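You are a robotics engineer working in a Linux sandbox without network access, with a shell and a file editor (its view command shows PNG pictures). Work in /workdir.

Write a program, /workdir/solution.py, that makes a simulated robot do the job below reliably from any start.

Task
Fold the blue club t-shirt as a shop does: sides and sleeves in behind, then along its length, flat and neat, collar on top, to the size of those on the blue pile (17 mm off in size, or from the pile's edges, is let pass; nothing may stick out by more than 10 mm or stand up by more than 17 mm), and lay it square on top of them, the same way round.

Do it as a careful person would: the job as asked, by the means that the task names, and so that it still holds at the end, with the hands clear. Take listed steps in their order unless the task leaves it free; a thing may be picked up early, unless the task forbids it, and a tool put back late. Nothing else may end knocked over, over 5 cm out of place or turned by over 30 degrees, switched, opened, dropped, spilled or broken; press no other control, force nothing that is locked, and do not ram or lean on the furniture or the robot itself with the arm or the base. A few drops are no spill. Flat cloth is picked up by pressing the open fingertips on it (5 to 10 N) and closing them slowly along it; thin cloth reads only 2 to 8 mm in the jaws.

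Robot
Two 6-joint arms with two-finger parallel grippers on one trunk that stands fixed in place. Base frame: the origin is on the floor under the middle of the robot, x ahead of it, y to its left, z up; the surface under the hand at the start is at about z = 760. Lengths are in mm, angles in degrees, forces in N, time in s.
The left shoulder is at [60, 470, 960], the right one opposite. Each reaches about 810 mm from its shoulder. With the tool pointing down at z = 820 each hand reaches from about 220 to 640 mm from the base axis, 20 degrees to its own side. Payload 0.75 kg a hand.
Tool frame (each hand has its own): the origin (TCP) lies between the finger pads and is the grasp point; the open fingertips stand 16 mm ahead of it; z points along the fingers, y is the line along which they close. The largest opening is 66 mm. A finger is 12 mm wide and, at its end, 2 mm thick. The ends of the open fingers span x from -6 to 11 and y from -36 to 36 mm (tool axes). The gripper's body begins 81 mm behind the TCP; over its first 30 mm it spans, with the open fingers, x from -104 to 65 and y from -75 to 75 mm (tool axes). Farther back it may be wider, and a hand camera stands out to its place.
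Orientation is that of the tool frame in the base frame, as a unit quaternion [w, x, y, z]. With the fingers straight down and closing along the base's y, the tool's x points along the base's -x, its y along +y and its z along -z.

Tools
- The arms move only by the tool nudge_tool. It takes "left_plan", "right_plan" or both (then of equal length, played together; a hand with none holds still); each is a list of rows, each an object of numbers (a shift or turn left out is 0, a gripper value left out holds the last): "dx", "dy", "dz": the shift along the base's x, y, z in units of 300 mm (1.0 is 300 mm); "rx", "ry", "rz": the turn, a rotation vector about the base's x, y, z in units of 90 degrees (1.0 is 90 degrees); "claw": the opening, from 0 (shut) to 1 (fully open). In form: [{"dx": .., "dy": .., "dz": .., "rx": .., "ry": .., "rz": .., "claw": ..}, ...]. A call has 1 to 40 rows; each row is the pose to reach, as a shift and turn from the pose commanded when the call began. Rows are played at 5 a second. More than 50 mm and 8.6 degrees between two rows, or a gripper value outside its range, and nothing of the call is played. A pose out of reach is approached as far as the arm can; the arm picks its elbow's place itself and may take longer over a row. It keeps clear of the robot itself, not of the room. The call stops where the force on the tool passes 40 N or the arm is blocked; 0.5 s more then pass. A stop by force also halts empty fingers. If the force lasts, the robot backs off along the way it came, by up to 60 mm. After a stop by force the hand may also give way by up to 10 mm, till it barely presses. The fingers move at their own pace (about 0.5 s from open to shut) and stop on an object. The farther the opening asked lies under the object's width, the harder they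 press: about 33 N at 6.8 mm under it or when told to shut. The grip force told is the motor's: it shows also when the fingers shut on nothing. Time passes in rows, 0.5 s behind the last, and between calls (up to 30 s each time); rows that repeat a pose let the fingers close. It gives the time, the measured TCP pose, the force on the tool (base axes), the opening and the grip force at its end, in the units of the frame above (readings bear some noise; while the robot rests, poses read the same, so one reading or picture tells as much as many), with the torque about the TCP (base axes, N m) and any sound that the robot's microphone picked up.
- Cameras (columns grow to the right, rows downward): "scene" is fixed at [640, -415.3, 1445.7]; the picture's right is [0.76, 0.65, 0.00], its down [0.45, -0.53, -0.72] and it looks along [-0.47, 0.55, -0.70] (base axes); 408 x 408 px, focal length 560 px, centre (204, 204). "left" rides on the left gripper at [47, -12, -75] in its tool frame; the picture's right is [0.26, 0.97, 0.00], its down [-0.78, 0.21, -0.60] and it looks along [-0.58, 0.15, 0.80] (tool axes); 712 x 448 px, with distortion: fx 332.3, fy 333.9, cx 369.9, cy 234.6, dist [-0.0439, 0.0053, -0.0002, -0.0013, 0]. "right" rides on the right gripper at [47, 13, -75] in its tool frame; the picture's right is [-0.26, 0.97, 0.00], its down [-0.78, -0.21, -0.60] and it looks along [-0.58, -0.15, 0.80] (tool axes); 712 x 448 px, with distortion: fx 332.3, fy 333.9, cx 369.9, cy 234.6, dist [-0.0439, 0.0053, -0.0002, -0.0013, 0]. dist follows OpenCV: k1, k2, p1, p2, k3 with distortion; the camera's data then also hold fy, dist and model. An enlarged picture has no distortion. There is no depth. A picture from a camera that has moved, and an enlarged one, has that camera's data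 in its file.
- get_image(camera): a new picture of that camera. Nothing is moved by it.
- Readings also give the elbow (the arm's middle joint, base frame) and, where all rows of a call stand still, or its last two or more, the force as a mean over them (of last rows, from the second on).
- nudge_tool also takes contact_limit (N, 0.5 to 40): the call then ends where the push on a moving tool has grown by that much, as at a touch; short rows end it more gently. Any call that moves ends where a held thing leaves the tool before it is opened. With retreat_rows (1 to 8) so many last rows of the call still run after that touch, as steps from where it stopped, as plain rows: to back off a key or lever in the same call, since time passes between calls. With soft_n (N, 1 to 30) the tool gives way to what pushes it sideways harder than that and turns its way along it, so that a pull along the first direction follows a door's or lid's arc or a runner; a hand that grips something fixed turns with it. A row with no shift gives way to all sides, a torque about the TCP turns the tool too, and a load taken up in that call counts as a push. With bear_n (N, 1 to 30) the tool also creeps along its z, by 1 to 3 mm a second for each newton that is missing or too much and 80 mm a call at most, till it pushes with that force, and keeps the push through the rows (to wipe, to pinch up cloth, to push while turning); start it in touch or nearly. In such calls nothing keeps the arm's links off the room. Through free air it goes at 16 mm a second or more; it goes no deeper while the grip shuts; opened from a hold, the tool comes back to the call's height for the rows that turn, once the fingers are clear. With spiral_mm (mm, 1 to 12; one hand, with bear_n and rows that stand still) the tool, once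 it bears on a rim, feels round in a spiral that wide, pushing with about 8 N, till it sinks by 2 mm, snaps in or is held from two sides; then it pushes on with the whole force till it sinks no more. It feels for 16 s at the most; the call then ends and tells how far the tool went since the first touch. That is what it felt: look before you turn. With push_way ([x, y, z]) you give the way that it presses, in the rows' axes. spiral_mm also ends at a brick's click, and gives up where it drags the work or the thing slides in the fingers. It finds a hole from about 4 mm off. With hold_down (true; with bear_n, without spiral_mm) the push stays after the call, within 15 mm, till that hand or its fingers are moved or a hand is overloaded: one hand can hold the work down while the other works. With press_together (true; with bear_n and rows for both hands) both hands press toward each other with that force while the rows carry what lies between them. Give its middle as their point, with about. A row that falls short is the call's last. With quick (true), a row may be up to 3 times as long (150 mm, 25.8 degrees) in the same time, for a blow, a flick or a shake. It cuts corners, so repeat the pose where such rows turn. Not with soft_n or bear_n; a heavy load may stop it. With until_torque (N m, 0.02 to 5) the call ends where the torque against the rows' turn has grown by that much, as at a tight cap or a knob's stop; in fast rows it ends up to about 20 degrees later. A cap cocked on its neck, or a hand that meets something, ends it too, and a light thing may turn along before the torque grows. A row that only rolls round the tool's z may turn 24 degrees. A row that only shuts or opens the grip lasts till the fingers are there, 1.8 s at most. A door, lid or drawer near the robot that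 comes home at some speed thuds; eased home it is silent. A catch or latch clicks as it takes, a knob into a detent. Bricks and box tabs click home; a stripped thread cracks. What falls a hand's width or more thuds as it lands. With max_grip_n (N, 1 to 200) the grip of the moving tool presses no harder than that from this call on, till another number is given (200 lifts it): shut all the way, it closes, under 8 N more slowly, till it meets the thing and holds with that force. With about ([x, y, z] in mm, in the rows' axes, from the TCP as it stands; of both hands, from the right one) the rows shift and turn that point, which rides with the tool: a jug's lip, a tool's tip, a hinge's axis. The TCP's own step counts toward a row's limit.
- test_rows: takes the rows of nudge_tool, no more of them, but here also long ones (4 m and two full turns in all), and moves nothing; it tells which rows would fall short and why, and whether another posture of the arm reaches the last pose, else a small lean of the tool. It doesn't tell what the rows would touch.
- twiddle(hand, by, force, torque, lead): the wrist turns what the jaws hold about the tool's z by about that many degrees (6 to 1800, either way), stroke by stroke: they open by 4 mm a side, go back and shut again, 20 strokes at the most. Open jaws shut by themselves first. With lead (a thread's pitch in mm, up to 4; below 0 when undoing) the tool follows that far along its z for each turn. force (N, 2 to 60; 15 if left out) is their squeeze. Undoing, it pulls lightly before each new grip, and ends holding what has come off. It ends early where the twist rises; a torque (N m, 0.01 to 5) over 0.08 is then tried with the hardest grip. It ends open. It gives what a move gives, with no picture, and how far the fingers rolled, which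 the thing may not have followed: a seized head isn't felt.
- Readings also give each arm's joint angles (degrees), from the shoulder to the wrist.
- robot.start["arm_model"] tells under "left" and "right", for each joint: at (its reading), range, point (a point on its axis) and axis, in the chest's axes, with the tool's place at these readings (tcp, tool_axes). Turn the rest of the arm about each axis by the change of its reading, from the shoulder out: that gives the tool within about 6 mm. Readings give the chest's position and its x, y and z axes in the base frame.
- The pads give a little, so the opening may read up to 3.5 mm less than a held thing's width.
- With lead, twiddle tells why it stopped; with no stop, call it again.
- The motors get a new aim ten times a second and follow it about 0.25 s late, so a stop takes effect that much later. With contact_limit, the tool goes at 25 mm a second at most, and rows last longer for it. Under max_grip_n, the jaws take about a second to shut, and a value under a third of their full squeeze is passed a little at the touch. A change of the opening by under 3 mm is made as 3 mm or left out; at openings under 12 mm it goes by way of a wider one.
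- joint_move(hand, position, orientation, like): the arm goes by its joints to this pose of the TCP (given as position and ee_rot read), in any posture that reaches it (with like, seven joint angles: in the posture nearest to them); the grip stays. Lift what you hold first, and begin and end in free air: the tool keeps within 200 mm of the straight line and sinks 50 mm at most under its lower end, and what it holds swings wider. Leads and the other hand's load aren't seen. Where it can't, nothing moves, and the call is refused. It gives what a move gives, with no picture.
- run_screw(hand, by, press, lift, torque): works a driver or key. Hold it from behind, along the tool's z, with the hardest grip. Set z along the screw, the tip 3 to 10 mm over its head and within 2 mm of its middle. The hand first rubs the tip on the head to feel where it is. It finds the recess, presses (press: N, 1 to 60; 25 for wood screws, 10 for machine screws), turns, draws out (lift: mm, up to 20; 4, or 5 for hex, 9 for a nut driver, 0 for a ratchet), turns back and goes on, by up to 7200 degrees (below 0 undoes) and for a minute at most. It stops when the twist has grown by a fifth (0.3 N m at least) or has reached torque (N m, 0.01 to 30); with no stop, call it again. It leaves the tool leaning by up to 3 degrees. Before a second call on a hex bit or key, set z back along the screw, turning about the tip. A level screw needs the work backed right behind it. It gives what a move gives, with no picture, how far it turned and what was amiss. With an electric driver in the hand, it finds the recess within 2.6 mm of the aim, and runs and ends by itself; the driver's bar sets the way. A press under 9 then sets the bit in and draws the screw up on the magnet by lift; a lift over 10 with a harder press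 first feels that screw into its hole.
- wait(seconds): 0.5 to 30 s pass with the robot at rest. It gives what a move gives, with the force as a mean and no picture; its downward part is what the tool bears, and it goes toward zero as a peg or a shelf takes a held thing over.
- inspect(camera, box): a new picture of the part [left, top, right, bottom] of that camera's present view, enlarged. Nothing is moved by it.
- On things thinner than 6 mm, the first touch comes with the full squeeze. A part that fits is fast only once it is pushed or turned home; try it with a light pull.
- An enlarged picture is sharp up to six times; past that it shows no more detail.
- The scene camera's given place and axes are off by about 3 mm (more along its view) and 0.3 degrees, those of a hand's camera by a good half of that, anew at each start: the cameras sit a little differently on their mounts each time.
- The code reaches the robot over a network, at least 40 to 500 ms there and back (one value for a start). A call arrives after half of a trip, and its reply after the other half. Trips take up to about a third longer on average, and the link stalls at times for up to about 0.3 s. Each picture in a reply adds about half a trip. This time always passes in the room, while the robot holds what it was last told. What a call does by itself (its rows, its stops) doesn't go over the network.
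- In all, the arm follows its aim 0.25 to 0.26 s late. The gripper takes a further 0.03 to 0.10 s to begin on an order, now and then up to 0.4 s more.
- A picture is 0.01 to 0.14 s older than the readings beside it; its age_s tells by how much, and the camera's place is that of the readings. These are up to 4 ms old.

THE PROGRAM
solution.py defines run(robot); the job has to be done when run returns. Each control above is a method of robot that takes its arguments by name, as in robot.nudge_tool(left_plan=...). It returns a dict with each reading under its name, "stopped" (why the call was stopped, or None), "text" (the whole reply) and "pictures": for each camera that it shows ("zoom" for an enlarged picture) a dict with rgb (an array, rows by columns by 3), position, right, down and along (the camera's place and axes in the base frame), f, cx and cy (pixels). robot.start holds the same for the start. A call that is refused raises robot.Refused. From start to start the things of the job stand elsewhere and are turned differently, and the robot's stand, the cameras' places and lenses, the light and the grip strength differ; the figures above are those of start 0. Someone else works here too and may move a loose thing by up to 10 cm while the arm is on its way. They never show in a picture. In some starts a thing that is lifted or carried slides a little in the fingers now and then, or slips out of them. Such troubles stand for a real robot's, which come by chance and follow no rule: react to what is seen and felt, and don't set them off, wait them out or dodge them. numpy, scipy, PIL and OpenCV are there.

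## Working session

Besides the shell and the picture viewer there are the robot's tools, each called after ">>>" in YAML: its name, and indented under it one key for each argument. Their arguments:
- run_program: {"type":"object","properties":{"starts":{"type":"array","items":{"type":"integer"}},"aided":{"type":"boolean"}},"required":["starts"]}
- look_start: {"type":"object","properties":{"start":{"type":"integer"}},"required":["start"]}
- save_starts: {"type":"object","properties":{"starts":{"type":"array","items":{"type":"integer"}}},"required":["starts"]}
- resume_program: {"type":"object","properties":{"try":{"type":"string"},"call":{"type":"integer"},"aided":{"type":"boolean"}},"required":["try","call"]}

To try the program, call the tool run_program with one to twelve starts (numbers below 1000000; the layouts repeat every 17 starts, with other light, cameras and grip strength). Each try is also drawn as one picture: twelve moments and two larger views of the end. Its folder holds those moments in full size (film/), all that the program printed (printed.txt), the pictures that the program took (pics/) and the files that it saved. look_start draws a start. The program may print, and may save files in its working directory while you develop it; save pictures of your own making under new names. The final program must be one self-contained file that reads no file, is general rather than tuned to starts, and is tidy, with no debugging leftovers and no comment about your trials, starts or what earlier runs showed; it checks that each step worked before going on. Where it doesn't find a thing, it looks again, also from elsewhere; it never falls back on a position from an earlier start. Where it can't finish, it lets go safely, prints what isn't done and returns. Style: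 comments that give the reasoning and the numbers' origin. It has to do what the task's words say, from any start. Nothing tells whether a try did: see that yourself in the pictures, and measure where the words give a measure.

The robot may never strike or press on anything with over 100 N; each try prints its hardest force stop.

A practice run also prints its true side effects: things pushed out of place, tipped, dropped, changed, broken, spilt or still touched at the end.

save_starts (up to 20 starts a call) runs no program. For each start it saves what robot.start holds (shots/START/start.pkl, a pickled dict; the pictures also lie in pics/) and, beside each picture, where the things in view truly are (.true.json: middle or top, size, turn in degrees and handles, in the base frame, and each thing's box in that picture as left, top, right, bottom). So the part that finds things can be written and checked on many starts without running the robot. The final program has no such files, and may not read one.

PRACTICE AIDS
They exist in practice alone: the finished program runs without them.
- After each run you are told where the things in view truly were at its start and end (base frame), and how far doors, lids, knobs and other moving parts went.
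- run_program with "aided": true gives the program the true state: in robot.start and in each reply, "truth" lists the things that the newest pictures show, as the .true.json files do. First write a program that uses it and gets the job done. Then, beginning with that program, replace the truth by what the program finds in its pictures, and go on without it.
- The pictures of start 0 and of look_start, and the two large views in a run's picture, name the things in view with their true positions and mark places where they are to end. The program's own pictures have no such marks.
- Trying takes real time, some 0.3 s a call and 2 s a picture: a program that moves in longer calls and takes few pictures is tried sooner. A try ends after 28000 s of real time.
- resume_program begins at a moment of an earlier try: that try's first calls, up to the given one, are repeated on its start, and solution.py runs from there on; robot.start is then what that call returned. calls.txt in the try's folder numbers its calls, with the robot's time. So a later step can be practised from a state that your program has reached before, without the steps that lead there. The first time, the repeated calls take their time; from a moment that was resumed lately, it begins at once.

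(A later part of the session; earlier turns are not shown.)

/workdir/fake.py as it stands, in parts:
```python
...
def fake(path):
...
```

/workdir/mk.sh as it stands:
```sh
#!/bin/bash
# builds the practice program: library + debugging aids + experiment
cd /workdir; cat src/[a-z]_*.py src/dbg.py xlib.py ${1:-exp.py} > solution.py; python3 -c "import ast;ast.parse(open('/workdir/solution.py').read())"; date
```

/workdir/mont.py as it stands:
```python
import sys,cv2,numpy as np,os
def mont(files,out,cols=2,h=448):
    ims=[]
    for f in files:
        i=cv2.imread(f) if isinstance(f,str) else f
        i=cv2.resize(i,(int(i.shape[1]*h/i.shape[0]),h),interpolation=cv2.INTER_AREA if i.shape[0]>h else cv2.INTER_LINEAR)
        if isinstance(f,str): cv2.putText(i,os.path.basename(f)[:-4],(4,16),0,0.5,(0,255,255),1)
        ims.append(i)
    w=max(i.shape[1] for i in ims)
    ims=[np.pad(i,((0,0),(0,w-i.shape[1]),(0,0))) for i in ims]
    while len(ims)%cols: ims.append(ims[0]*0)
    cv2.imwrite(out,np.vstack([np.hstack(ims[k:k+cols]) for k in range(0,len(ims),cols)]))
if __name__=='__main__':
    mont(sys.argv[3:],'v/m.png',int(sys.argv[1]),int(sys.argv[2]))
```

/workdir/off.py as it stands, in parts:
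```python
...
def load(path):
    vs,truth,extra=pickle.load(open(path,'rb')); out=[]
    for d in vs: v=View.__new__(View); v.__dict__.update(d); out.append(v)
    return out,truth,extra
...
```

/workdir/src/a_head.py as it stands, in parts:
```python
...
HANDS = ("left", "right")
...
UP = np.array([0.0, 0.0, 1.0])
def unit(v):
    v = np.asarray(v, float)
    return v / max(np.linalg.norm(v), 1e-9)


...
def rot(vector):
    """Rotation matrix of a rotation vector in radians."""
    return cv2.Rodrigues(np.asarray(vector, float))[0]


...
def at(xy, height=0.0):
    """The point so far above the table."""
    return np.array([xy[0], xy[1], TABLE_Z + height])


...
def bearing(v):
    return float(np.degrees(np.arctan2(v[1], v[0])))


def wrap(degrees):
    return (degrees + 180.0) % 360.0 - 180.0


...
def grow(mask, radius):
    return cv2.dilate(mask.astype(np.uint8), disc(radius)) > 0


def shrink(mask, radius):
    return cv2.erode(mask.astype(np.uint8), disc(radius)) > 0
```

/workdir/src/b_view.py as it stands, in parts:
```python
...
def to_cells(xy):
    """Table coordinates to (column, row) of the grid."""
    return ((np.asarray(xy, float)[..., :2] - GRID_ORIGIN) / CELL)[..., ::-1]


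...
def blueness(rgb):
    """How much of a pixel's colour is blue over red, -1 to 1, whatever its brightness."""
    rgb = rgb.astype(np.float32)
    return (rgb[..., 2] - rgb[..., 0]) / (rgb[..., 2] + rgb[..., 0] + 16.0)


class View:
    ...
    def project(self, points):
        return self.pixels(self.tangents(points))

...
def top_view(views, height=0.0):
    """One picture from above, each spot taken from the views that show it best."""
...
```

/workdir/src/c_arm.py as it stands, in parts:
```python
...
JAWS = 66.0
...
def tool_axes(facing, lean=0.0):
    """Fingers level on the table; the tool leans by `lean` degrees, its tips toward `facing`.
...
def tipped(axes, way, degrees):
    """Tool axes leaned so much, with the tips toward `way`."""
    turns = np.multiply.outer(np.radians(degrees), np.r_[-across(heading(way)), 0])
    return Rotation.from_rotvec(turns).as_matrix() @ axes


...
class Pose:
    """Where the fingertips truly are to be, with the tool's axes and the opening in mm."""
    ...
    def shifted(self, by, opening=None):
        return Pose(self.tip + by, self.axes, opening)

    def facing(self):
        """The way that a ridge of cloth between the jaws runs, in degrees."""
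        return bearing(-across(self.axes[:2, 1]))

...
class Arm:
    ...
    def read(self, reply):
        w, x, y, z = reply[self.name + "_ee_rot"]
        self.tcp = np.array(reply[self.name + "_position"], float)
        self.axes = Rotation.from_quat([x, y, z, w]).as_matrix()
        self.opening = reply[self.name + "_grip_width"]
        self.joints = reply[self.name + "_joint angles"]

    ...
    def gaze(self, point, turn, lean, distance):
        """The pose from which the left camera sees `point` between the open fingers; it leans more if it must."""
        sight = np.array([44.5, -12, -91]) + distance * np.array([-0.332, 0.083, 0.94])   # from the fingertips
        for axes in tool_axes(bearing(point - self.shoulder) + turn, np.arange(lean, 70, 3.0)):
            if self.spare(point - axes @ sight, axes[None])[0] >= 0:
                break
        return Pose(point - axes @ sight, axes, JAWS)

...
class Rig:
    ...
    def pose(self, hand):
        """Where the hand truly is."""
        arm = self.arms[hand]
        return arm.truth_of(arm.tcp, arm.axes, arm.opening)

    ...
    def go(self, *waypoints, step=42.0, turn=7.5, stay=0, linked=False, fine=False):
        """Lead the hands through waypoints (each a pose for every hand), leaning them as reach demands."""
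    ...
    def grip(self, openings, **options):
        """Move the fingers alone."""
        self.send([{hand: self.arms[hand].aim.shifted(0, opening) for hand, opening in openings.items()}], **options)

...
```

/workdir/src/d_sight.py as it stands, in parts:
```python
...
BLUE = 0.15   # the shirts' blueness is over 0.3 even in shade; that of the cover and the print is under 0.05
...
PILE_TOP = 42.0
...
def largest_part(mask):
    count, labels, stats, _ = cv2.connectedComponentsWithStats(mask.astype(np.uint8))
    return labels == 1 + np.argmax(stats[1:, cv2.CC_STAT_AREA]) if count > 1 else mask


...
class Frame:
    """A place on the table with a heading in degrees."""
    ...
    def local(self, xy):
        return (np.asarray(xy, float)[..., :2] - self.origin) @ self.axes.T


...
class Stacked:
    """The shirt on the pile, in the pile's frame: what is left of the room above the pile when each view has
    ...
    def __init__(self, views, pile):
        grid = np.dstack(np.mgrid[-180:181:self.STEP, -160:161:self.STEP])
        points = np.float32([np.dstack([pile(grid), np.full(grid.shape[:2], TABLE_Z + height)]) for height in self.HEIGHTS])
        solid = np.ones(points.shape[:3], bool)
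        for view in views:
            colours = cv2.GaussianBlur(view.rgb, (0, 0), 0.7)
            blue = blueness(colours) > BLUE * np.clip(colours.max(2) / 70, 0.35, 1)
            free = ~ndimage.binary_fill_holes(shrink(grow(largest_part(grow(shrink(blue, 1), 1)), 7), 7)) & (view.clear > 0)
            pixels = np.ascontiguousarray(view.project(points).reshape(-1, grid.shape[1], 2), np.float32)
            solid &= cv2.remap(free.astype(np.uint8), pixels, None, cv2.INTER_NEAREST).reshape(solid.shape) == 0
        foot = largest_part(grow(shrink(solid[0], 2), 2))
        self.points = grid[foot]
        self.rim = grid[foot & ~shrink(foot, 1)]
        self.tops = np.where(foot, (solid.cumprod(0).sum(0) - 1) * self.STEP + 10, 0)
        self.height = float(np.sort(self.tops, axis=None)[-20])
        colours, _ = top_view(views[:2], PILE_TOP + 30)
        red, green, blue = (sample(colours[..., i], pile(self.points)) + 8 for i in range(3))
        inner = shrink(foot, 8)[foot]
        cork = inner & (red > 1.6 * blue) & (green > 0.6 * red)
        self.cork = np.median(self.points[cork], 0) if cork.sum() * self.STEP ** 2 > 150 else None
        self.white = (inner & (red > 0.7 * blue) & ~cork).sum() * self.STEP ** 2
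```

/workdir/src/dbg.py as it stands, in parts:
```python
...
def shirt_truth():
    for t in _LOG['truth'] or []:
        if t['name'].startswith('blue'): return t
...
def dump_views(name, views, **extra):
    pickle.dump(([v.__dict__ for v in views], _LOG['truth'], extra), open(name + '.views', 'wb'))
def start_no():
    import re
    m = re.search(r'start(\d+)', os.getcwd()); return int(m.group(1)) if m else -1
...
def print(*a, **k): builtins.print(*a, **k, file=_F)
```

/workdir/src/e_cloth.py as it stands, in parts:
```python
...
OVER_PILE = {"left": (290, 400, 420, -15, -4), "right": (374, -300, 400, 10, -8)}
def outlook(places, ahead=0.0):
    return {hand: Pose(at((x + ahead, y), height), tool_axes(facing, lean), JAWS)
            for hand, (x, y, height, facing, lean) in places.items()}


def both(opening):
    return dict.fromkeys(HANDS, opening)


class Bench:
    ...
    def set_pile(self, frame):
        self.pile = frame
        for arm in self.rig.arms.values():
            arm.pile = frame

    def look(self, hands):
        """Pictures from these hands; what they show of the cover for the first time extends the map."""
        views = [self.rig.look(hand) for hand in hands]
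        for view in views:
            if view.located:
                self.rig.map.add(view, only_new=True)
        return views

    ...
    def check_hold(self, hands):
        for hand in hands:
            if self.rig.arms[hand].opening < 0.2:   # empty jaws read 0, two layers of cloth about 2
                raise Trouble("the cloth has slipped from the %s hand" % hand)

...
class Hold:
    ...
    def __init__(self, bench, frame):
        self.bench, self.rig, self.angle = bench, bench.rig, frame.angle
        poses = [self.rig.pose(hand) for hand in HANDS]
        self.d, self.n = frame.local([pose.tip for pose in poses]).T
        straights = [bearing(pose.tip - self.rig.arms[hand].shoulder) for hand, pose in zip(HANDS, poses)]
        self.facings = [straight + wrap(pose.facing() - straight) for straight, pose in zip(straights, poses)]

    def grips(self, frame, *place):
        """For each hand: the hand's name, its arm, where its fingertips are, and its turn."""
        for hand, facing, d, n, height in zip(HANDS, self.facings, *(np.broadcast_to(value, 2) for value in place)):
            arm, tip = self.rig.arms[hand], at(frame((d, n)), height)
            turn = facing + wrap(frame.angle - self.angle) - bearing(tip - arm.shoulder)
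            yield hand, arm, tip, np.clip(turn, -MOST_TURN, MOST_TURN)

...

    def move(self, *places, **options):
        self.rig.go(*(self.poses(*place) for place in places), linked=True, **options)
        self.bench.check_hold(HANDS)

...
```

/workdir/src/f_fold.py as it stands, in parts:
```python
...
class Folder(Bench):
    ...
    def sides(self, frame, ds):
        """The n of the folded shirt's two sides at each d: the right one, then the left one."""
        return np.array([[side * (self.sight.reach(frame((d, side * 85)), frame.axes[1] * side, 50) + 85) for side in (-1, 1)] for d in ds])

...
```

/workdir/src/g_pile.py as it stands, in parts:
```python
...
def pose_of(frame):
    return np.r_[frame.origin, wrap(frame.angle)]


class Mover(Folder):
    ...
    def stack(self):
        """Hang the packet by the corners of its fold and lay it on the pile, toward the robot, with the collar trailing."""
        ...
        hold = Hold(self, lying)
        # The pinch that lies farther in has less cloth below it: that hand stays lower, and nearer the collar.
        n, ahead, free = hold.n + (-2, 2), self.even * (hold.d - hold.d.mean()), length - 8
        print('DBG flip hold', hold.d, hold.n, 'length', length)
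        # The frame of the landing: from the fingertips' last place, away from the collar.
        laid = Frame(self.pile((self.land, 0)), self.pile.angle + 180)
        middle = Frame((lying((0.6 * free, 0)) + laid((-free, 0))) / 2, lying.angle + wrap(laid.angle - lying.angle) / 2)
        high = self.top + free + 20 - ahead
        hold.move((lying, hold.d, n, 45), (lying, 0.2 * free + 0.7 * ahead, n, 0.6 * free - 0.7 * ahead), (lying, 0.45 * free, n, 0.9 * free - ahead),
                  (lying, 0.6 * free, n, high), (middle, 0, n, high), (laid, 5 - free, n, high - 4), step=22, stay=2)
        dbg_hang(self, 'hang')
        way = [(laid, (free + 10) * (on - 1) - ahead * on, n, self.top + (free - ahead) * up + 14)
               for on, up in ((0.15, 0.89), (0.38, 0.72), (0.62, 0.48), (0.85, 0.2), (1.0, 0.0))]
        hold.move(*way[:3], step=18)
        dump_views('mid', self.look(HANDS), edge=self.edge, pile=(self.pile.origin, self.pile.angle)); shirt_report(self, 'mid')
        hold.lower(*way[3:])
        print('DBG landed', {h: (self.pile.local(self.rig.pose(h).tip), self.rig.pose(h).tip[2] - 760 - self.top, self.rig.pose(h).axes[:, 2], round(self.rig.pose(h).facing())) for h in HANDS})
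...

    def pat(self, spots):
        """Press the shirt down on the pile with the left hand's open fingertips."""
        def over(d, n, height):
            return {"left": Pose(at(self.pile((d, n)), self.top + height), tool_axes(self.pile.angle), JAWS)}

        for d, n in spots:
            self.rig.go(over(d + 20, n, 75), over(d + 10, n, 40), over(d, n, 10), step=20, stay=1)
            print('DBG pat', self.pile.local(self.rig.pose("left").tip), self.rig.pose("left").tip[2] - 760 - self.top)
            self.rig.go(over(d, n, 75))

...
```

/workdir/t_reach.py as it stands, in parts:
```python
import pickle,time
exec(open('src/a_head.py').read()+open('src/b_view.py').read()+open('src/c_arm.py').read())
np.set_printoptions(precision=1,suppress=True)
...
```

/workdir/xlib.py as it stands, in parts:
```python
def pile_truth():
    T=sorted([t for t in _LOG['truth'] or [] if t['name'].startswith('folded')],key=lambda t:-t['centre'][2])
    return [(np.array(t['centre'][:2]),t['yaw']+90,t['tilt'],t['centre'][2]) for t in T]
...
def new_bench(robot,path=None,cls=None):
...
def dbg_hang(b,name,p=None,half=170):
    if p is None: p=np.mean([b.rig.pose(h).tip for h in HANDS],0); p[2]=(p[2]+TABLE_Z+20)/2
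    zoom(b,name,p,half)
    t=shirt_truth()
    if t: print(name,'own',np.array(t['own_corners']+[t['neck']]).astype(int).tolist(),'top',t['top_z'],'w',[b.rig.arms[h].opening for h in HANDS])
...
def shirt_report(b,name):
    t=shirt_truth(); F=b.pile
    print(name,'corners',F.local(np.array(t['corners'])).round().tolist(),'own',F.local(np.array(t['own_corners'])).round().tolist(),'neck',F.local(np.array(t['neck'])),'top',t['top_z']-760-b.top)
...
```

```bash
cd /workdir && cat > t28.py <<'E'
from off import *
ims=[]
for k in (0,1,4,6,8,10,11,13,14):
    V,T,X=load(f'runs/042_start{k}/stacked.views')
    P=sorted([t for t in T if t['name'].startswith('folded')],key=lambda t:-t['centre'][2])[0]; F=Frame(P['centre'][:2],P['yaw']+90)
    t=[t for t in T if t['name'].startswith('blue')][0]; t0=time.time()
    S=Stacked(V[:4],F); C=F.local(np.array(t['corners'])); neck=F.local(np.array(t['neck']))
    print(k,'min',S.points.min(0),C.min(0),'max',S.points.max(0),C.max(0),'h',S.height,t['top_z']-802,'cork',S.cork,'neck',neck,'white',S.white,round(time.time()-t0,1),[v.located for v in V])
    if k in (1,10,4):
      for view in V:
        colours = cv2.GaussianBlur(view.rgb, (0, 0), 0.7)
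        blue = blueness(colours) > BLUE * np.clip(colours.max(2) / 70, 0.35, 1)
        free = ~ndimage.binary_fill_holes(shrink(grow(largest_part(grow(shrink(blue, 1), 1)), 7), 7)) & (view.clear > 0)
        im=np.ascontiguousarray(np.clip(view.rgb[...,::-1]*1.6,0,255).astype(np.uint8))
        cv2.drawContours(im,cv2.findContours(free.astype(np.uint8),cv2.RETR_LIST,cv2.CHAIN_APPROX_SIMPLE)[0],-1,(0,255,255),1); ims.append(im)
mont(ims,'v/m.png',6,224)
E
python3 t28.py
```

```text
0 min [-118. -106.] [-116.4  -91.2] max [114. 112.] [109.8 113.1] h 70.0 34.0 cork [-50.  12.] neck [110.7   3.4] white 3952.0 0.8 [True, True, True, True, True, True]
1 min [-150. -102.] [-117.   -92.7] max [102. 118.] [ 97.3 111.5] h 70.0 39.0 cork None neck [101.3  -5.5] white 1556.0 0.6 [True, True, True, True, True, True]
4 min [-138. -106.] [-117.5  -99.8] max [102. 110.] [ 73.  115.3] h 70.0 40.0 cork [-66.  18.] neck [94.8 10.7] white 1640.0 0.7 [True, True, True, True, True, True]
6 min [-136.  -94.] [-126.8  -85.1] max [106. 118.] [100.2 115.1] h 70.0 33.0 cork [-68.  19.] neck [94.7 27. ] white 1556.0 0.7 [True, True, True, True, True, True]
8 min [-118.  -98.] [-114.6  -92.1] max [104. 112.] [118.8 106.5] h 70.0 40.0 cork None neck [105.8 -11.8] white 1248.0 0.6 [True, True, True, True, True, True]
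10 min [-134.  -96.] [-134.   -84.5] max [ 94. 118.] [ 78.5 113.8] h 70.0 35.0 cork [-72.  18.] neck [89.   4.3] white 2036.0 0.6 [True, True, True, True, True, True]
11 min [-148.  -90.] [-119.1  -86.9] max [ 94. 100.] [72.5 99.5] h 70.0 45.0 cork [-74.  16.] neck [86.3  6. ] white 872.0 0.7 [True, True, True, True, True, True]
13 min [-144. -112.] [-146.3  -98.2] max [90. 90.] [65.9 89.4] h 70.0 34.0 cork [-86.   0.] neck [ 69.7 -19.6] white 884.0 0.8 [True, True, True, True, True, True]
14 min [-138. -116.] [-127.1 -106.9] max [ 96. 108.] [ 88.9 107.7] h 70.0 38.0 cork [-74.   4.] neck [ 78.4 -31.2] white 696.0 0.7 [True, True, True, True, True, True]
```

View /workdir/v/m.png

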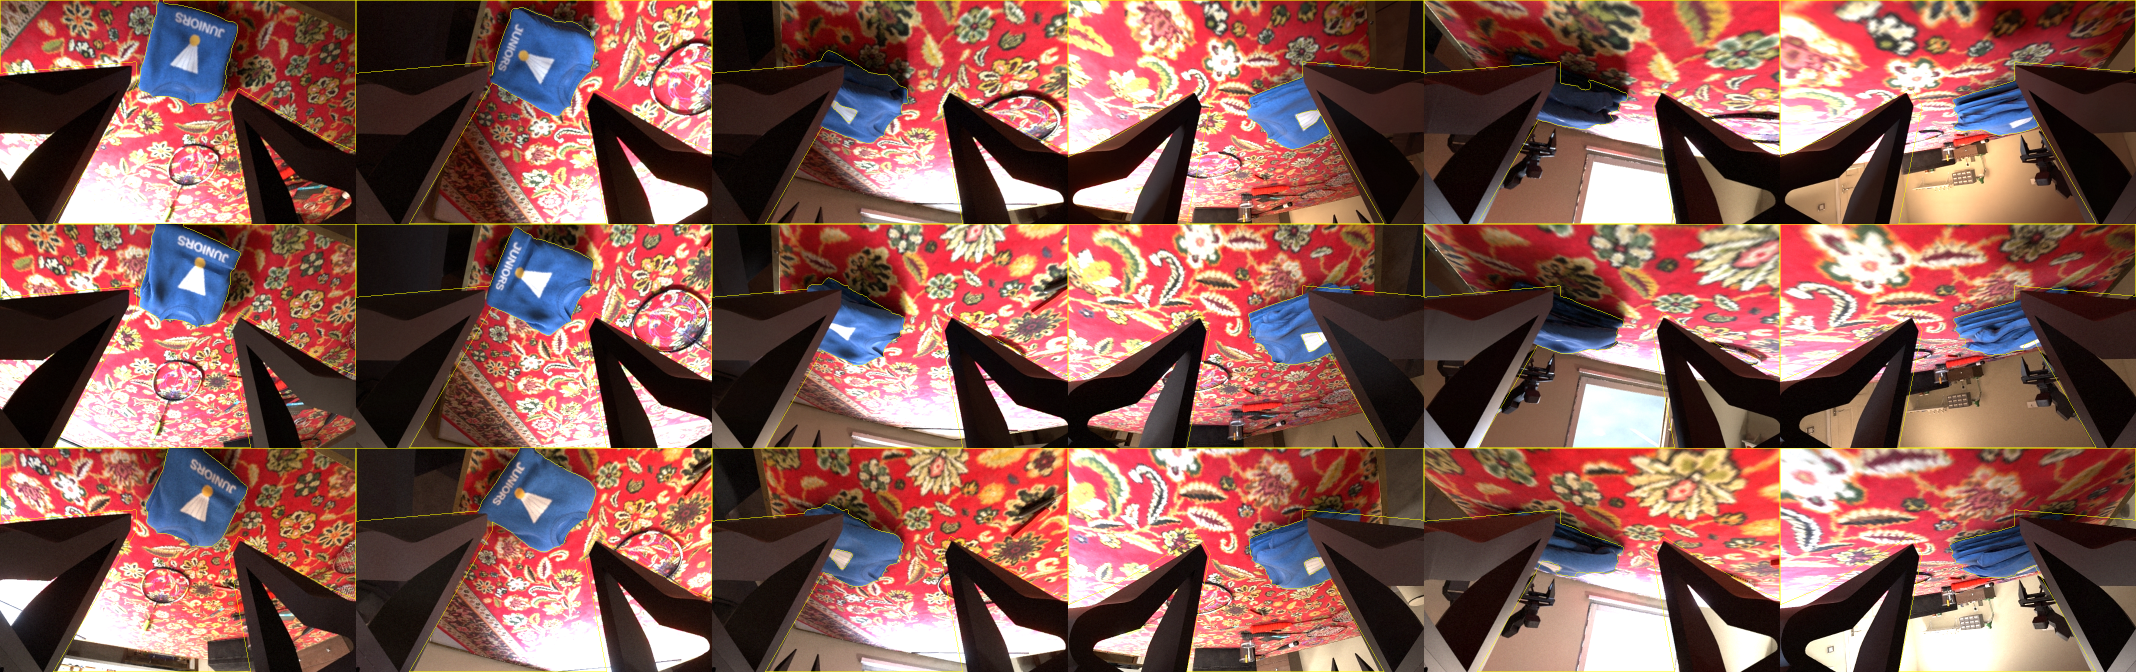

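```bash
cd /workdir && python3 - <<'E'
import re
p='src/d_sight.py'; s=open(p).read()
old=s[s.index("            free = ~ndimage.binary_fill_holes(shrink(grow(largest_part"):s.index("            pixels = np.ascontiguousarray(view.project(points)")]
new='''            body = cv2.findNonZero(largest_part(grow(shrink(blue, 1), 1)).astype(np.uint8))
            free = view.clear.copy() if body is None else cv2.fillConvexPoly(view.clear.copy(), cv2.convexHull(body), 0)
'''
s=s.replace(old,new).replace("cv2.remap(free.astype(np.uint8), pixels","cv2.remap(free, pixels")
open(p,'w').write(s)
p='src/c_arm.py'; s=open(p).read()
s=s.replace("distance * np.array([-0.332, 0.083, 0.94])","distance * np.array([-0.44, 0.08, 0.894])")
open(p,'w').write(s)

p='src/e_cloth.py'; s=open(p).read()
s=s.replace('''        self.d, self.n = frame.local([pose.tip for pose in poses]).T
''','''        self.d, self.n = frame.local([pose.tip for pose in poses]).T
        self.axes = [pose.axes for pose in poses]
''')
s=s.replace('''    def move(self, *places, **options):
''','''    def cupped(self, frame, d, n, height, share):
        """Poses in which the hands lean as they did at the pinch; by `share` of it they cup what hangs from them."""
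        slack, yaw, roll, tilt = np.array(self.bench.cup) * share
        poses = {}
        for (hand, _, tip, _), axes, side in zip(self.grips(frame, d, n + (slack / 2, -slack / 2), height), self.axes, (1, -1)):
            axes = rot(UP * np.radians(wrap(frame.angle - self.angle) + side * yaw)) @ axes
            poses[hand] = Pose(tip, tipped(tipped(axes, frame.angle + 90 * side, roll), frame.angle + 180, tilt))
        return poses

    def move(self, *places, **options):
''')
open(p,'w').write(s)

p='src/g_pile.py'; s=open(p).read()
a=s.index("        hold.move((lying, hold.d, n, 45), (lying, 0.2 * free"); b=s.index("    def pat(self")
s=s[:a]+'''        def carry(*places, **options):
            self.rig.go(*(hold.cupped(frame, d, n, height, cup) for frame, d, height, cup in places), linked=True, **options)
            self.check_hold(HANDS)

        carry((lying, hold.d, 45, 0), (lying, 0.2 * free + 0.7 * ahead, 0.6 * free - 0.7 * ahead, 0.6), (lying, 0.45 * free, 0.9 * free - ahead, 1),
              (lying, 0.6 * free, high, 1), (middle, 0, high, 1), (laid, 5 - free, high - 4, 1), step=22, stay=2)
        dbg_hang(self, 'hang')
        way = [(laid, (free + 10) * (on - 1) - ahead * on, self.top + (free - ahead) * up + 14, cup)
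               for on, up, cup in ((0.15, 0.89, 1), (0.38, 0.72, 1), (0.62, 0.48, 1), (0.85, 0.2, 0.5), (1.0, 0.0, 0))]
        carry(*way[:3], step=18)
        dump_views('mid', self.look(HANDS), edge=self.edge, pile=(self.pile.origin, self.pile.angle)); shirt_report(self, 'mid')
        carry(*way[3:], step=18)
        print('DBG landed', {h: (self.pile.local(self.rig.pose(h).tip), self.rig.pose(h).tip[2] - 760 - self.top, self.rig.pose(h).axes[:, 2], round(self.rig.pose(h).facing())) for h in HANDS})
        dbg_hang(self, 'landed', at(self.pile((-60, 0)), 60), 150); shirt_report(self, 'landed')
        self.rig.grip(both(16.0))
        self.rig.go(*({hand: self.rig.pose(hand).shifted(np.r_[laid.axes[0] * out, up], 30.0) for hand in HANDS}
                      for out, up in self.stroke), step=14, fine=True)

    def examine(self, name=None):
        """The shirt on the pile, seen twice from above and from both sides."""
        rig, pile, left = self.rig, self.pile, self.rig.arms["left"]
        park, views = outlook(OVER_PILE)["right"], []
        for turn in (30, -30):
            rig.go({"left": left.gaze(at(pile.origin, PILE_TOP + 25), turn, -24, 430), "right": park})
            views += self.look(["left"])
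        low = Pose(at((self.edge + 130, min(pile.origin[1] - 300, -60)), 40), tool_axes(0), JAWS)
        low.axes = tool_axes(bearing(pile.origin - low.tip[:2]), 38)
        rig.go({"left": Pose(at(pile((0, 270)), 230), tool_axes(pile.angle - 90, 15), JAWS), "right": low.shifted(UP * 150, JAWS)})
        views += self.look(["left"])
        rig.look("right")
        rig.go({"right": low})
        views += self.look(["right"])
        rig.go({"right": low.shifted(UP * 150, JAWS)}, {"right": park})
        seen = Stacked(views, pile)
        if name: exam_report(self, name, views, seen)
        return seen

'''+s[b:]
open(p,'w').write(s)
E
cat >> xlib.py <<'E'
def exam_report(b,name,V,S):
    dump_views(name,V,edge=b.edge,pile=(b.pile.origin,b.pile.angle))
    print('EXAM',name,'min',S.points.min(0),'max',S.points.max(0),'h',S.height,'cork',S.cork,'white',S.white,'located',[int(v.located) for v in V])
    t=shirt_truth(); F=b.pile; top=S.height
    if t:
        F=Frame(*pile_truth()[0][:2]); top=t['top_z']-802
        print(name,'pile',pile_truth(),'seen',pose_of(b.pile)); print(name,'corners',F.local(np.array(t['corners'])).round().tolist(),'own',F.local(np.array(t['own_corners'])).round().tolist(),'neck',F.local(np.array(t['neck'])),'top',top)
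    im,_=top_view(V[:2],62); im=np.ascontiguousarray(im[...,::-1])
    M=np.float32([to_cells(F((150,150))),to_cells(F((150,-150))),to_cells(F((-150,150)))])
    im=cv2.warpAffine(im,cv2.getAffineTransform(M,np.float32([(0,0),(450,0),(0,450)])),(450,450),flags=cv2.INTER_CUBIC)
    cv2.rectangle(im,(int(1.5*(150-94.5)),int(1.5*(150-114.5))),(int(1.5*(150+94.5)),int(1.5*(150+114.5))),(0,255,255),1)
    cv2.putText(im,f"{start_no()} {name} top={top:.0f}",(4,442),0,0.6,(0,255,255),2)
    c=at(b.pile.origin,55); R=[]
    for v in V[2:4]:
        a=unit(c-v.place); r=unit(np.cross(a,UP)); dn=np.cross(a,r); X,Y=np.meshgrid(np.linspace(-170,170,450),np.linspace(-85,85,225))
        R.append(cv2.remap(v.rgb,np.float32(v.project(c+X[...,None]*r+Y[...,None]*dn)),None,cv2.INTER_CUBIC)[...,::-1])
    cv2.imwrite(name+'.png',np.hstack([im,np.vstack(R)]) if len(R)==2 else im)
E
cat > exp.py <<'E'
RESUME={1:'/workdir/runs/042_start1/ready.pkl'}
def setup(b):
    b.hem_bite=34; b.bite=46; b.inset=17; b.side_in=18; b.sweep=None; b.squeeze=None; b.gap=20; b.land=-84; b.top=42; b.even=1; b.least=1.0; b.totals=(166,177)
    b.patience=400; b.gather=60; b.cuff=8; b.cup=(20,15,25,20); b.stroke=((8, 16), (28, 15), (44, 8), (52, 25), (52, 90))
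def run(robot):
    k=start_no()
    b=new_bench(robot,RESUME[k],Mover); setup(b)
    b.stack(); b.examine('stacked')
    b.pat([(30,-45)]); b.examine('patted')
E
cat > t27.py <<'E'
exec(open('fake.py').read()); exec(open('exp.py').read())
b=fake(RESUME[1]); setup(b); b.rig.robot._r.get_image=lambda **k:{}; shirt_report=exam_report=lambda *a:None; Stacked=lambda *a:None
b.stack(); b.examine(); b.pat([(30,-45)])
E
python3 t28.py | head -9; python3 t27.py | cut -c1-330
```

```text
0 min [-120. -106.] [-116.4  -91.2] max [116. 112.] [109.8 113.1] h 70.0 34.0 cork [-50.  12.] neck [110.7   3.4] white 4052.0 0.8 [True, True, True, True, True, True]
1 min [-120. -104.] [-117.   -92.7] max [106. 120.] [ 97.3 111.5] h 70.0 39.0 cork [-60.   4.] neck [101.3  -5.5] white 4348.0 0.6 [True, True, True, True, True, True]
4 min [-138. -106.] [-117.5  -99.8] max [106. 112.] [ 73.  115.3] h 70.0 40.0 cork [-66.  18.] neck [94.8 10.7] white 4300.0 0.7 [True, True, True, True, True, True]
6 min [-136.  -94.] [-126.8  -85.1] max [110. 120.] [100.2 115.1] h 70.0 33.0 cork [-68.  20.] neck [94.7 27. ] white 4688.0 0.7 [True, True, True, True, True, True]
8 min [-118. -100.] [-114.6  -92.1] max [112. 112.] [118.8 106.5] h 70.0 40.0 cork [-54.  -3.] neck [105.8 -11.8] white 4024.0 0.8 [True, True, True, True, True, True]
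10 min [-134.  -96.] [-134.   -84.5] max [ 98. 118.] [ 78.5 113.8] h 70.0 35.0 cork [-72.  18.] neck [89.   4.3] white 5572.0 0.8 [True, True, True, True, True, True]
11 min [-148.  -92.] [-119.1  -86.9] max [ 98. 102.] [72.5 99.5] h 70.0 45.0 cork [-74.  16.] neck [86.3  6. ] white 3692.0 0.8 [True, True, True, True, True, True]
13 min [-146. -112.] [-146.3  -98.2] max [94. 90.] [65.9 89.4] h 70.0 34.0 cork [-88.   0.] neck [ 69.7 -19.6] white 3628.0 0.8 [True, True, True, True, True, True]
14 min [-138. -116.] [-127.1 -106.9] max [ 98. 108.] [ 88.9 107.7] h 70.0 38.0 cork [-76.   4.] neck [ 78.4 -31.2] white 4036.0 0.7 [True, True, True, True, True, True]
DBG packet [ 396.1 -113.7] -84 width [189.5 189.5 183.  179.5 177.5 179. ] fold [-109.5 -106.5 -107.5 -104.  -103.5] collar [ 99.5 107.  112.5 107.5 106.  104.  103.5 103.  113.  115.  114.  114.  114. ]
DBG spots [-77.5  79. ] [13. 20.]
   #131 t=3.9000000000000004 real=0 n=16  l:[303.4, -30.9, 850.3] w=66.0 F=0 r:[465.1, -19.9, 851.2] w=66.0 F=0 spare {'left': 5.5, 'right': 0.7} gap 15 l f6 l28 r f6 l8
   #132 t=5.0 real=0 n=2  l:[303.5, -30.9, 802.3] w=46.0 F=0 r:[465.2, -19.6, 803.2] w=46.0 F=0 spare {'left': 2.4, 'right': 0.9} gap 17 l f6 l28 r f6 l7
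   #133 t=6.1 real=0 n=2  l:[303.4, -31.0, 796.4] w=46.0 F=0 r:[465.3, -19.7, 797.2] w=46.0 F=0 spare {'left': 2.5, 'right': 0.9} gap 19 l f6 l27 r f6 l7
   #134 t=7.199999999999999 real=0 n=2  l:[303.5, -31.2, 776.4] w=46.0 F=0 r:[465.3, -19.6, 777.4] w=46.0 F=0 spare {'left': 2.8, 'right': 0.3} gap 21 l f6 l27 r f6 l7
   #135 t=8.1 real=0 n=1  l:[303.5, -31.2, 776.4] w=3 F=0 r:[465.3, -19.6, 777.4] w=3 F=0 spare {'left': 2.9, 'right': 0.3} gap 22 l f6 l27 r f6 l7
DBG pinch {'left': (array([-0.1,  0.2,  1.1]), 3, 6, 28), 'right': (array([-0.2, -0.2,  1.2]), 3, 6, 8)}
DBG flip hold [12.8 20.2] [-77.6  78.8] length 220.65384615384616
   #136 t=16.799999999999997 real=0 n=40  l:[518.3, 208.4, 1045.6] w=3 F=0 r:[536.1, 54.9, 1035.6] w=3 F=0 spare {'left': 0.1, 'right': 0.2} gap 23 l f-66 l58 r f-104 l53
   #137 t=18.299999999999997 real=0 n=4  l:[545.2, 243.8, 1044.8] w=3 F=0 r:[538.1, 80.8, 1033.8] w=3 F=0 spare {'left': 25.1, 'right': 0.2} gap 102 l f-76 l58 r f-115 l56
   #138 t=21.199999999999996 real=0 n=11  l:[419.9, 247.1, 930.3] w=3 F=0 r:[420.9, 87.8, 929.4] w=3 F=0 spare {'left': 6.2, 'right': 0.0} gap 96 l f-76 l58 r f-105 l27
   #139 t=23.699999999999996 real=0 n=9  l:[339.3, 253.5, 831.3] w=3 F=0 r:[340.9, 83.1, 831.4] w=3 F=0 spare {'left': 9.2, 'right': 0.4} gap 60 l f-91 l27 r f-92 l10
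DBG landed {'left': (array([-87.7,  79.5]), np.float64(13.978491544979534), array([ 0. , -0.5, -0.9]), -92), 'right': (array([-80.3, -80.8]), np.float64(14.028315487587747), array([ 0.1,  0.1, -1. ]), -92)}
   #140 t=24.599999999999994 real=0 n=1  l:[339.3, 253.5, 831.3] w=16.0 F=0 r:[340.9, 83.1, 831.4] w=16.0 F=0 spare {'left': 15.0, 'right': 0.6} gap 60 l f-91 l27 r f-92 l10
   #141 t=27.899999999999995 real=0 n=13  l:[287.3, 254.9, 921.3] w=30.0 F=0 r:[289.0, 84.4, 921.4] w=30.0 F=0 spare {'left': 12.5, 'right': 0.7} gap 60 l f-91 l27 r f-92 l10
   #142 t=32.39999999999999 real=0 n=19  l:[313.9, 162.8, 1149.6] w=66.0 F=0 r:[377.9, -299.6, 1175.7] w=66.0 F=0 spare {'left': 2.8, 'right': 0.2} gap 69 l f-9 l6 r f10 l5
   #143 t=34.89999999999999 real=0 n=9  l:[366.4, 261.0, 1149.6] w=66.0 F=0 r:[377.9, -299.6, 1175.7] w=66.0 F=0 spare {'left': 2.6, 'right': 0.2} gap 315 l f-69 l5 r f10 l5
   #144 t=37.79999999999999 real=0 n=11  l:[432.3, 438.1, 1006.1] w=66.0 F=0 r:[368.6, -141.3, 964.1] w=66.0 F=0 spare {'left': 10.4, 'right': 9.0} gap 368 l f-91 l14 r f79 l37
   #145 t=39.29999999999999 real=0 n=4  r:[368.6, -141.3, 814.2] w=66.0 F=0 spare {'right': 6.1} gap 999 r f79 l37
   #146 t=42.99999999999999 real=0 n=15  r:[377.9, -299.6, 1175.7] w=66.0 F=0 spare {'right': 0.2} gap 999 r f10 l5
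   #147 t=48.099999999999994 real=0 n=22  l:[456.5, 120.6, 828.0] w=66.0 F=0 spare {'left': 6.4} gap 999 l f-1 l0
DBG pat [ 30. -45.] 10.0
   #148 t=49.199999999999996 real=0 n=2  l:[456.5, 120.6, 893.0] w=66.0 F=0 spare {'left': 9.4} gap 999 l f-1 l0
```

```bash
cd /workdir && cat > t30.py <<'E'
exec(open('fake.py').read()); exec(open('exp.py').read())
b=fake(RESUME[1]); L=b.rig.arms['left']; b.set_pile(None)
for c in ((427,165),(400,130),(450,220),(443,362),(594,359),(577,222),(492,453)):
    out=[]
    for turn in (-110,-90,-60,-30,0,30,60,90,110):
        p=L.gaze(at(c,67),turn,-26,420); cam=p.tip+p.axes@np.array([44.5,-12,-91]); out.append('%4d,%4d'%tuple(cam[:2]-c))
    print(c,' | '.join(out))
E
python3 t30.py
```

```text
(427, 165)  -15,  29 |  241, 342 |  -11, 134 |  -76, 111 | -122,  57 | -134, -11 | -149, -90 | -241,-342 | -109,-404
(400, 130)  -12,  31 |  271, 319 |    1, 134 |  -66, 117 | -116,  68 | -154,   6 | -157, -76 | -271,-319 | -146,-392
(450, 220)  -19,  27 |  -27,  19 |  -28, 111 |  -89, 100 | -128,  42 | -132, -27 | -119, -99 | -197,-369 |  -58,-415
(443, 362)  -26,  20 |  -31,  10 |  -49,  56 | -100,  55 | -114,  -2 |  -98, -59 |  -39, -85 |   31, -10 |   33,   0
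(594, 359)  191, 373 |   52, 415 |  -97, 189 | -150,  89 | -174,   2 | -152, -85 | -151,-219 |  -52,-415 |   93,-408
(577, 222)  275, 316 |  150, 391 |  -52, 243 | -124, 122 | -169,  43 | -207, -49 | -238,-203 | -150,-391 |   -7,-419
(492, 453)  -30,  14 |  -33,   2 |  -70,  62 | -110,  30 | -131, -28 |  -81, -80 |  -30,-110 |   17,-418 |   32,   8
```

```bash
cd /workdir && sed -i 's/(-110,-90,-60,-30,0,30,60,90,110)/(-135,-120,0,120,135)/; s/-26,420/-26,400/' t30.py && python3 t30.py
```

```text
(427, 165)   -1,  31 |   -9,  30 | -116,  54 |   31,  -6 |   31,   1
(400, 130)    1,  32 |   -6,  31 | -110,  65 |   30,  -9 |   32,  -1
(450, 220)   -5,  31 |  -13,  29 | -105,  29 |   31,  -2 |   31,   5
(443, 362)  -14,  28 |  -21,  23 |  -89,  -7 |   31,   6 |   28,  14
(594, 359)  -16,  27 |  241, 318 | -147,  -1 |  155,-367 |  244,-315
(577, 222)  364, 162 |  310, 251 | -161,  41 |   62,-394 |  162,-364
(492, 453)  -20,  24 |  -26,  18 | -105, -27 |   28,  13 |   24,  20
```

```bash
cd /workdir && python3 - <<'E'
p='src/g_pile.py'; s=open(p).read()
s=s.replace('''        for turn in (30, -30):
            rig.go({"left": left.gaze(at(pile.origin, PILE_TOP + 25), turn, -24, 430), "right": park})
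''','''        for turn in (-125, 0):
            rig.go({"left": left.gaze(at(pile.origin, PILE_TOP + 25), turn, -26, 400), "right": park})
''')
open(p,'w').write(s)
E
python3 t27.py | cut -c1-230 | tail -9; ./mk.sh
```

```text
   #141 t=27.899999999999995 real=0 n=13  l:[287.3, 254.9, 921.3] w=30.0 F=0 r:[289.0, 84.4, 921.4] w=30.0 F=0 spare {'left': 12.5, 'right': 0.7} gap 60 l f-91 l27 r f-92 l10
   #142 t=32.39999999999999 real=0 n=19  l:[412.3, 183.7, 1137.5] w=66.0 F=0 r:[377.9, -299.6, 1175.7] w=66.0 F=0 spare {'left': 9.7, 'right': 0.2} gap 66 l f-164 l26 r f10 l5
   #143 t=36.49999999999999 real=0 n=17  l:[344.4, 207.6, 1124.8] w=66.0 F=0 r:[377.9, -299.6, 1175.7] w=66.0 F=0 spare {'left': 2.2, 'right': 0.2} gap 274 l f-39 l8 r f10 l5
   #144 t=39.39999999999999 real=0 n=11  l:[432.3, 438.1, 1006.1] w=66.0 F=0 r:[368.6, -141.3, 964.1] w=66.0 F=0 spare {'left': 11.1, 'right': 9.0} gap 330 l f-91 l15 r f79 l37
   #145 t=40.89999999999999 real=0 n=4  r:[368.6, -141.3, 814.2] w=66.0 F=0 spare {'right': 6.1} gap 999 r f79 l37
   #146 t=44.599999999999994 real=0 n=15  r:[377.9, -299.6, 1175.7] w=66.0 F=0 spare {'right': 0.2} gap 999 r f10 l5
   #147 t=49.699999999999996 real=0 n=22  l:[456.5, 120.6, 828.0] w=66.0 F=0 spare {'left': 6.4} gap 999 l f-1 l0
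DBG pat [ 30. -45.] 10.0
   #148 t=50.8 real=0 n=2  l:[456.5, 120.6, 893.0] w=66.0 F=0 spare {'left': 9.4} gap 999 l f-1 l0
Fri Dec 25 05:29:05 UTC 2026
```

>>> resume_program:
  try: "042_start1"
  call: 130
  aided: true

```text
start 1: the program ran to its end; ended at 385 s after 44 calls; force stops 0; side effects: club pile was pushed out of place; picture: runs/044_start1/film.png
truly, at the start (base frame, mm): blue club t-shirt middle [395.0, 77.0, 782.0], its own corners (two of the hem, then the upper outer ends) [[450.0, 80.0, 763.0], [389.0, 73.0, 762.0], [389.0, 147.0, 761.0], [392.0, -46.0, 761.0]], the middle of its top edge [340.0, 62.0, 762.0], 22% lying open; folded club t-shirt middle [445.0, 362.0, 791.0], turned -61.0 degrees; folded club t-shirt middle [451.0, 366.0, 770.0], turned -64.0 degrees
truly, at the end (base frame, mm): blue club t-shirt middle [399.0, 173.0, 815.0], its own corners (two of the hem, then the upper outer ends) [[461.0, 201.0, 810.0], [500.0, 89.0, 810.0], [435.0, 176.0, 809.0], [446.0, 139.0, 823.0]], the middle of its top edge [515.0, 171.0, 803.0], 29% lying open; folded club t-shirt middle [427.0, 165.0, 791.0], turned -92.0 degrees; folded club t-shirt middle [436.0, 175.0, 770.0], turned -92.0 degrees
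```

```bash
cd /workdir; D=$(ls -d runs/* | sort -V | tail -1); grep -v '^   #' $D/log.txt | cut -c1-300; python3 mont.py 2 400 $D/z_hang.png $D/z_landed.png $D/stacked.png $D/patted.png
```

```text
DBG packet [ 396.1 -113.7] -84 width [189.5 189.5 183.  179.5 177.5 179. ] fold [-109.5 -106.5 -107.5 -104.  -103.5] collar [ 99.5 107.  112.5 107.5 106.  104.  103.5 103.  113.  115.  114.  114.  114. ]
DBG spots [-77.5  79. ] [13. 20.]
DBG pinch {'left': (array([ 0.5, -3.4,  6.1]), 6.1, 6, 28), 'right': (array([ 5.1, -1.4,  6.2]), 8.0, 6, 8)}
DBG flip hold [16.4 22. ] [-77.4  83.9] length 220.65384615384616
hang own [[537, 197, 874], [548, 108, 834], [540, 175, 929], [562, 147, 910], [577, 174, 844]] top 1070.0 w [5.0, 7.2]
mid corners [[-24.0, 97.0], [-5.0, -90.0], [127.0, -60.0], [113.0, 80.0]] own [[51.0, 47.0], [83.0, -73.0], [16.0, 10.0], [56.0, -14.0]] neck [122.1  27.7] top 159.0
DBG landed {'left': (array([-96.6,  83.9]), np.float64(41.298747139923194), array([-0. , -0.5, -0.9]), -90), 'right': (array([-82.9, -84.1]), np.float64(13.929029438169096), array([ 0.2,  0.1, -1. ]), -93)}
landed own [[460, 201, 811], [501, 88, 809], [436, 176, 810], [449, 140, 829], [518, 175, 803]] top 858.0 w [5.0, 7.7]
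landed corners [[-104.0, 100.0], [-86.0, -97.0], [97.0, -74.0], [72.0, 99.0]] own [[34.0, 35.0], [78.0, -76.0], [11.0, 10.0], [24.0, -26.0]] neck [92.5 11. ] top 56.0
EXAM stacked min [-136.  -96.] max [102. 110.] h 40.0 cork [-72.   4.] white 4184.0 located [1, 1, 1, 1]
stacked pile [(array([427., 165.]), -2.0, 0, 791.0), (array([436., 175.]), -2.0, 0, 770.0)] seen [425.2 166.5  -1.5]
stacked corners [[-134.0, 83.0], [-109.0, -89.0], [91.0, -78.0], [71.0, 99.0]] own [[33.0, 37.0], [77.0, -74.0], [9.0, 10.0], [23.0, -26.0]] neck [88.7  9.1] top 41.0
DBG pat [ 23.9 -36.2] 13.630035739974915
EXAM patted min [-138.  -96.] max [ 98. 110.] h 40.0 cork [-72.   6.] white 4108.0 located [1, 1, 1, 1]
patted pile [(array([427., 165.]), -2.0, 0, 791.0), (array([436., 175.]), -2.0, 0, 770.0)] seen [425.2 166.5  -1.5]
patted corners [[-135.0, 84.0], [-110.0, -89.0], [88.0, -76.0], [71.0, 99.0]] own [[33.0, 37.0], [76.0, -73.0], [8.0, 11.0], [20.0, -25.0]] neck [87.7  9.1] top 40.0
```

View /workdir/v/m.png

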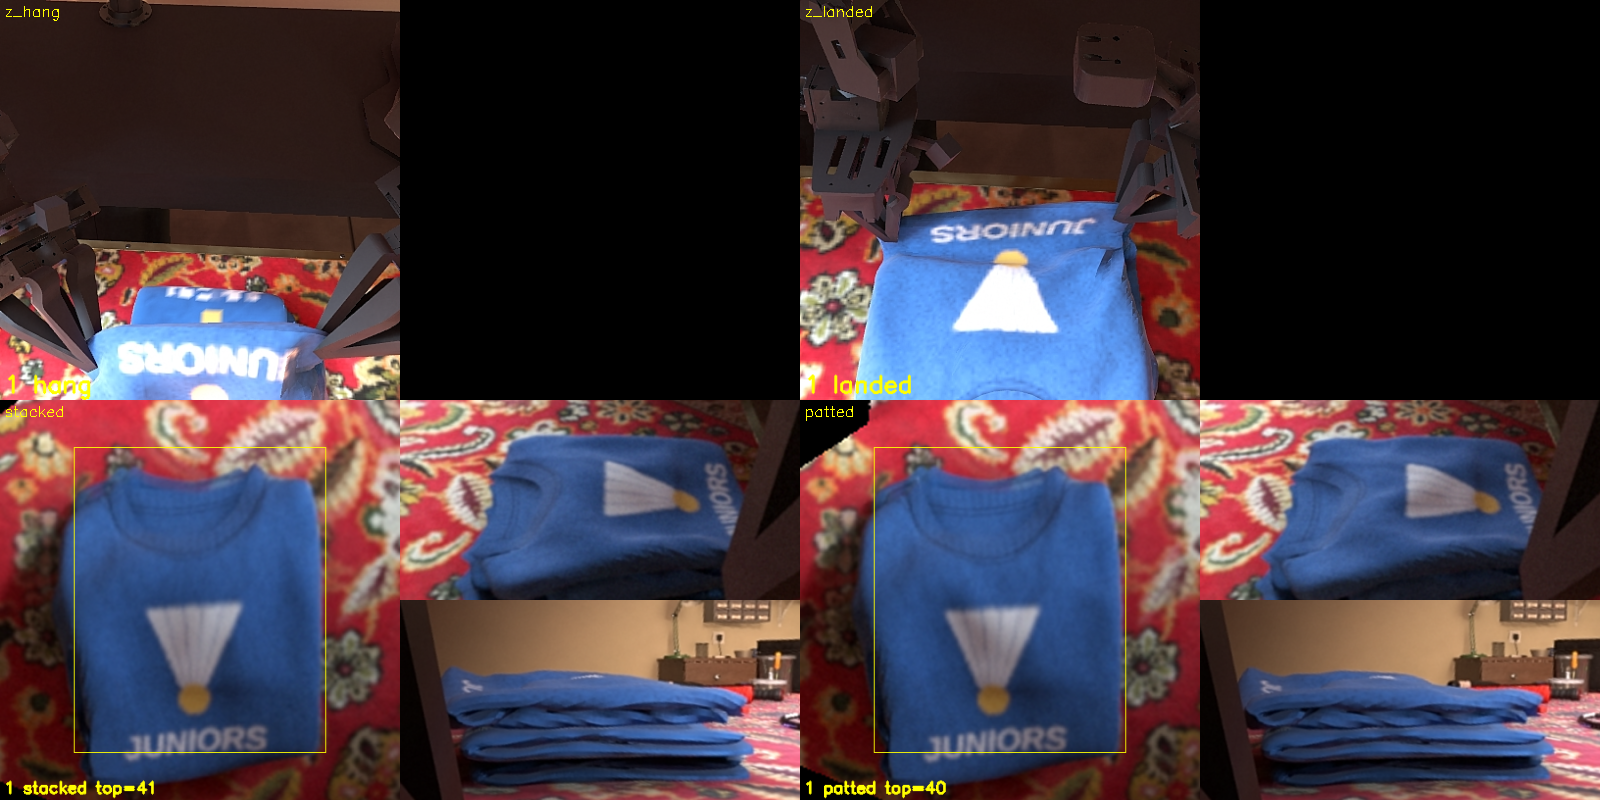

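```bash
cd /workdir && grep '^   #' runs/044_start1/log.txt | cut -c1-330 | sed -n 5,20p; tail -30 runs/044_start1/calls.txt | cut -c1-200 | head -5
```

```text
   #137 t=307.0 real=10 n=1  l:[301.7, -31.3, 780.6] w=6.1 F=[-2.9, 3.4, 9.0] r:[468.6, -16.8, 784.4] w=8.0 F=[-5.7, -7.1, 7.9] 
   #138 t=312.1 real=30 n=40  l:[323.7, -129.9, 1018.4] w=5.4 F=[-0.4, 18.8, -0.7] r:[479.3, -118.3, 1044.4] w=7.7 F=[1.3, 2.3, -2.8] left hand out of reach, approached as far as the arm can: row 20 (row 20: joint 6 at its end (1 is at the shoulder); short by 5.0 mm and 3.0 degrees) [83.5, 58.4, 0.0, 36.7, -84.8, 77.9, 174.5] [3
   #139 t=313.1 real=6 n=26  l:[323.4, -130.3, 1015.1] w=5.4 F=[2.6, -9.8, -1.5] r:[481.4, -114.4, 1047.2] w=7.7 F=[10.9, 8.1, 3.7] left hand out of reach, approached as far as the arm can: row 1 (row 1: joint 6 at its end (1 is at the shoulder); short by 24.0 mm and 4.0 degrees) [83.6, 58.5, 0.0, 37.2, -84.8, 77.6, 174.8] [30.7
   #140 t=314.0 real=5 n=26  l:[321.9, -126.9, 1015.8] w=5.4 F=[2.4, -21.4, -2.8] r:[483.4, -112.3, 1045.5] w=7.7 F=[13.1, 8.0, 4.4] left hand out of reach, approached as far as the arm can: row 1 (row 1: joint 6 at its end (1 is at the shoulder); short by 12.0 mm and 3.0 degrees) [83.5, 54.8, 0.0, 44.1, -85.6, 75.5, 175.2] [30.
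   #141 t=319.7 real=34 n=25  l:[541.6, 251.4, 1067.4] w=5.0 F=[-9.9, -0.2, -2.2] r:[535.3, 82.0, 1030.3] w=7.2 F=[-7.9, -10.8, -1.4] 
   #144 t=323.4 real=18 n=12  l:[413.6, 259.1, 954.2] w=5.0 F=[8.9, -0.6, -2.1] r:[415.9, 88.4, 925.7] w=7.2 F=[-6.3, -11.5, -0.5] 
   #147 t=328.1 real=29 n=10  l:[333.9, 260.4, 861.0] w=5.0 F=[-5.7, 0.9, -0.2] r:[334.0, 85.5, 833.4] w=7.7 F=[-6.3, -12.5, 2.5] 
   #150 t=329.5 real=9 n=1  l:[332.8, 261.8, 860.4] w=16.0 F=[-5.4, 2.4, 0.9] r:[332.9, 83.8, 829.2] w=15.7 F=[-4.3, -9.7, 0.9] 
   #151 t=332.9 real=16 n=13  l:[280.5, 257.3, 952.1] w=30.4 F=[0.1, 0.5, -4.6] r:[277.2, 86.9, 904.8] w=29.6 F=[-0.8, -1.8, -3.3] 
   #152 t=337.5 real=3 n=19  l:[403.6, 184.4, 1158.2] w=65.9 F=[-6.0, 8.0, -7.1] r:[384.8, -297.7, 1179.0] w=65.6 F=[-9.5, -3.2, -7.8] 
   #154 t=341.3 real=2 n=18  l:[376.2, 187.9, 1157.8] w=65.9 F=[9.2, -11.3, 8.5] r:[380.3, -293.0, 1179.2] w=65.6 F=[-1.8, -1.7, -3.4] left hand out of reach, approached as far as the arm can: row 10 (row 10: joint 5 at its end (1 is at the shoulder); short by 2.0 mm and 7.0 degrees) [49.5, 26.3, 0.0, 34.9, -20.7, 125.8, -60.1] 
   #155 t=343.7 real=2 n=9  l:[353.0, 203.1, 1137.7] w=65.9 F=[3.8, -4.1, 4.3] r:[380.8, -293.2, 1179.6] w=65.6 F=[-8.4, -4.9, -8.9] 
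   #157 t=347.5 real=2 n=11  l:[427.3, 443.8, 1019.4] w=65.9 F=[-7.5, -1.2, -2.3] r:[363.9, -140.8, 964.2] w=65.6 F=[0.2, 1.1, 3.4] 
   #160 t=350.4 real=2 n=4  r:[371.9, -144.5, 816.1] w=65.6 F=[-0.1, 1.6, 3.1] 
   #162 t=355.2 real=3 n=16  r:[382.3, -289.2, 1181.5] w=65.6 F=[-9.1, -3.7, -7.7] 
   #163 t=361.4 real=6 n=23  l:[449.6, 128.7, 833.6] w=65.9 F=[1.9, -0.5, 3.9] 
145 323.6 s get_image
146 324.2 s get_image
147 328.1 s nudge_tool
148 328.2 s get_image
149 328.4 s inspect
```

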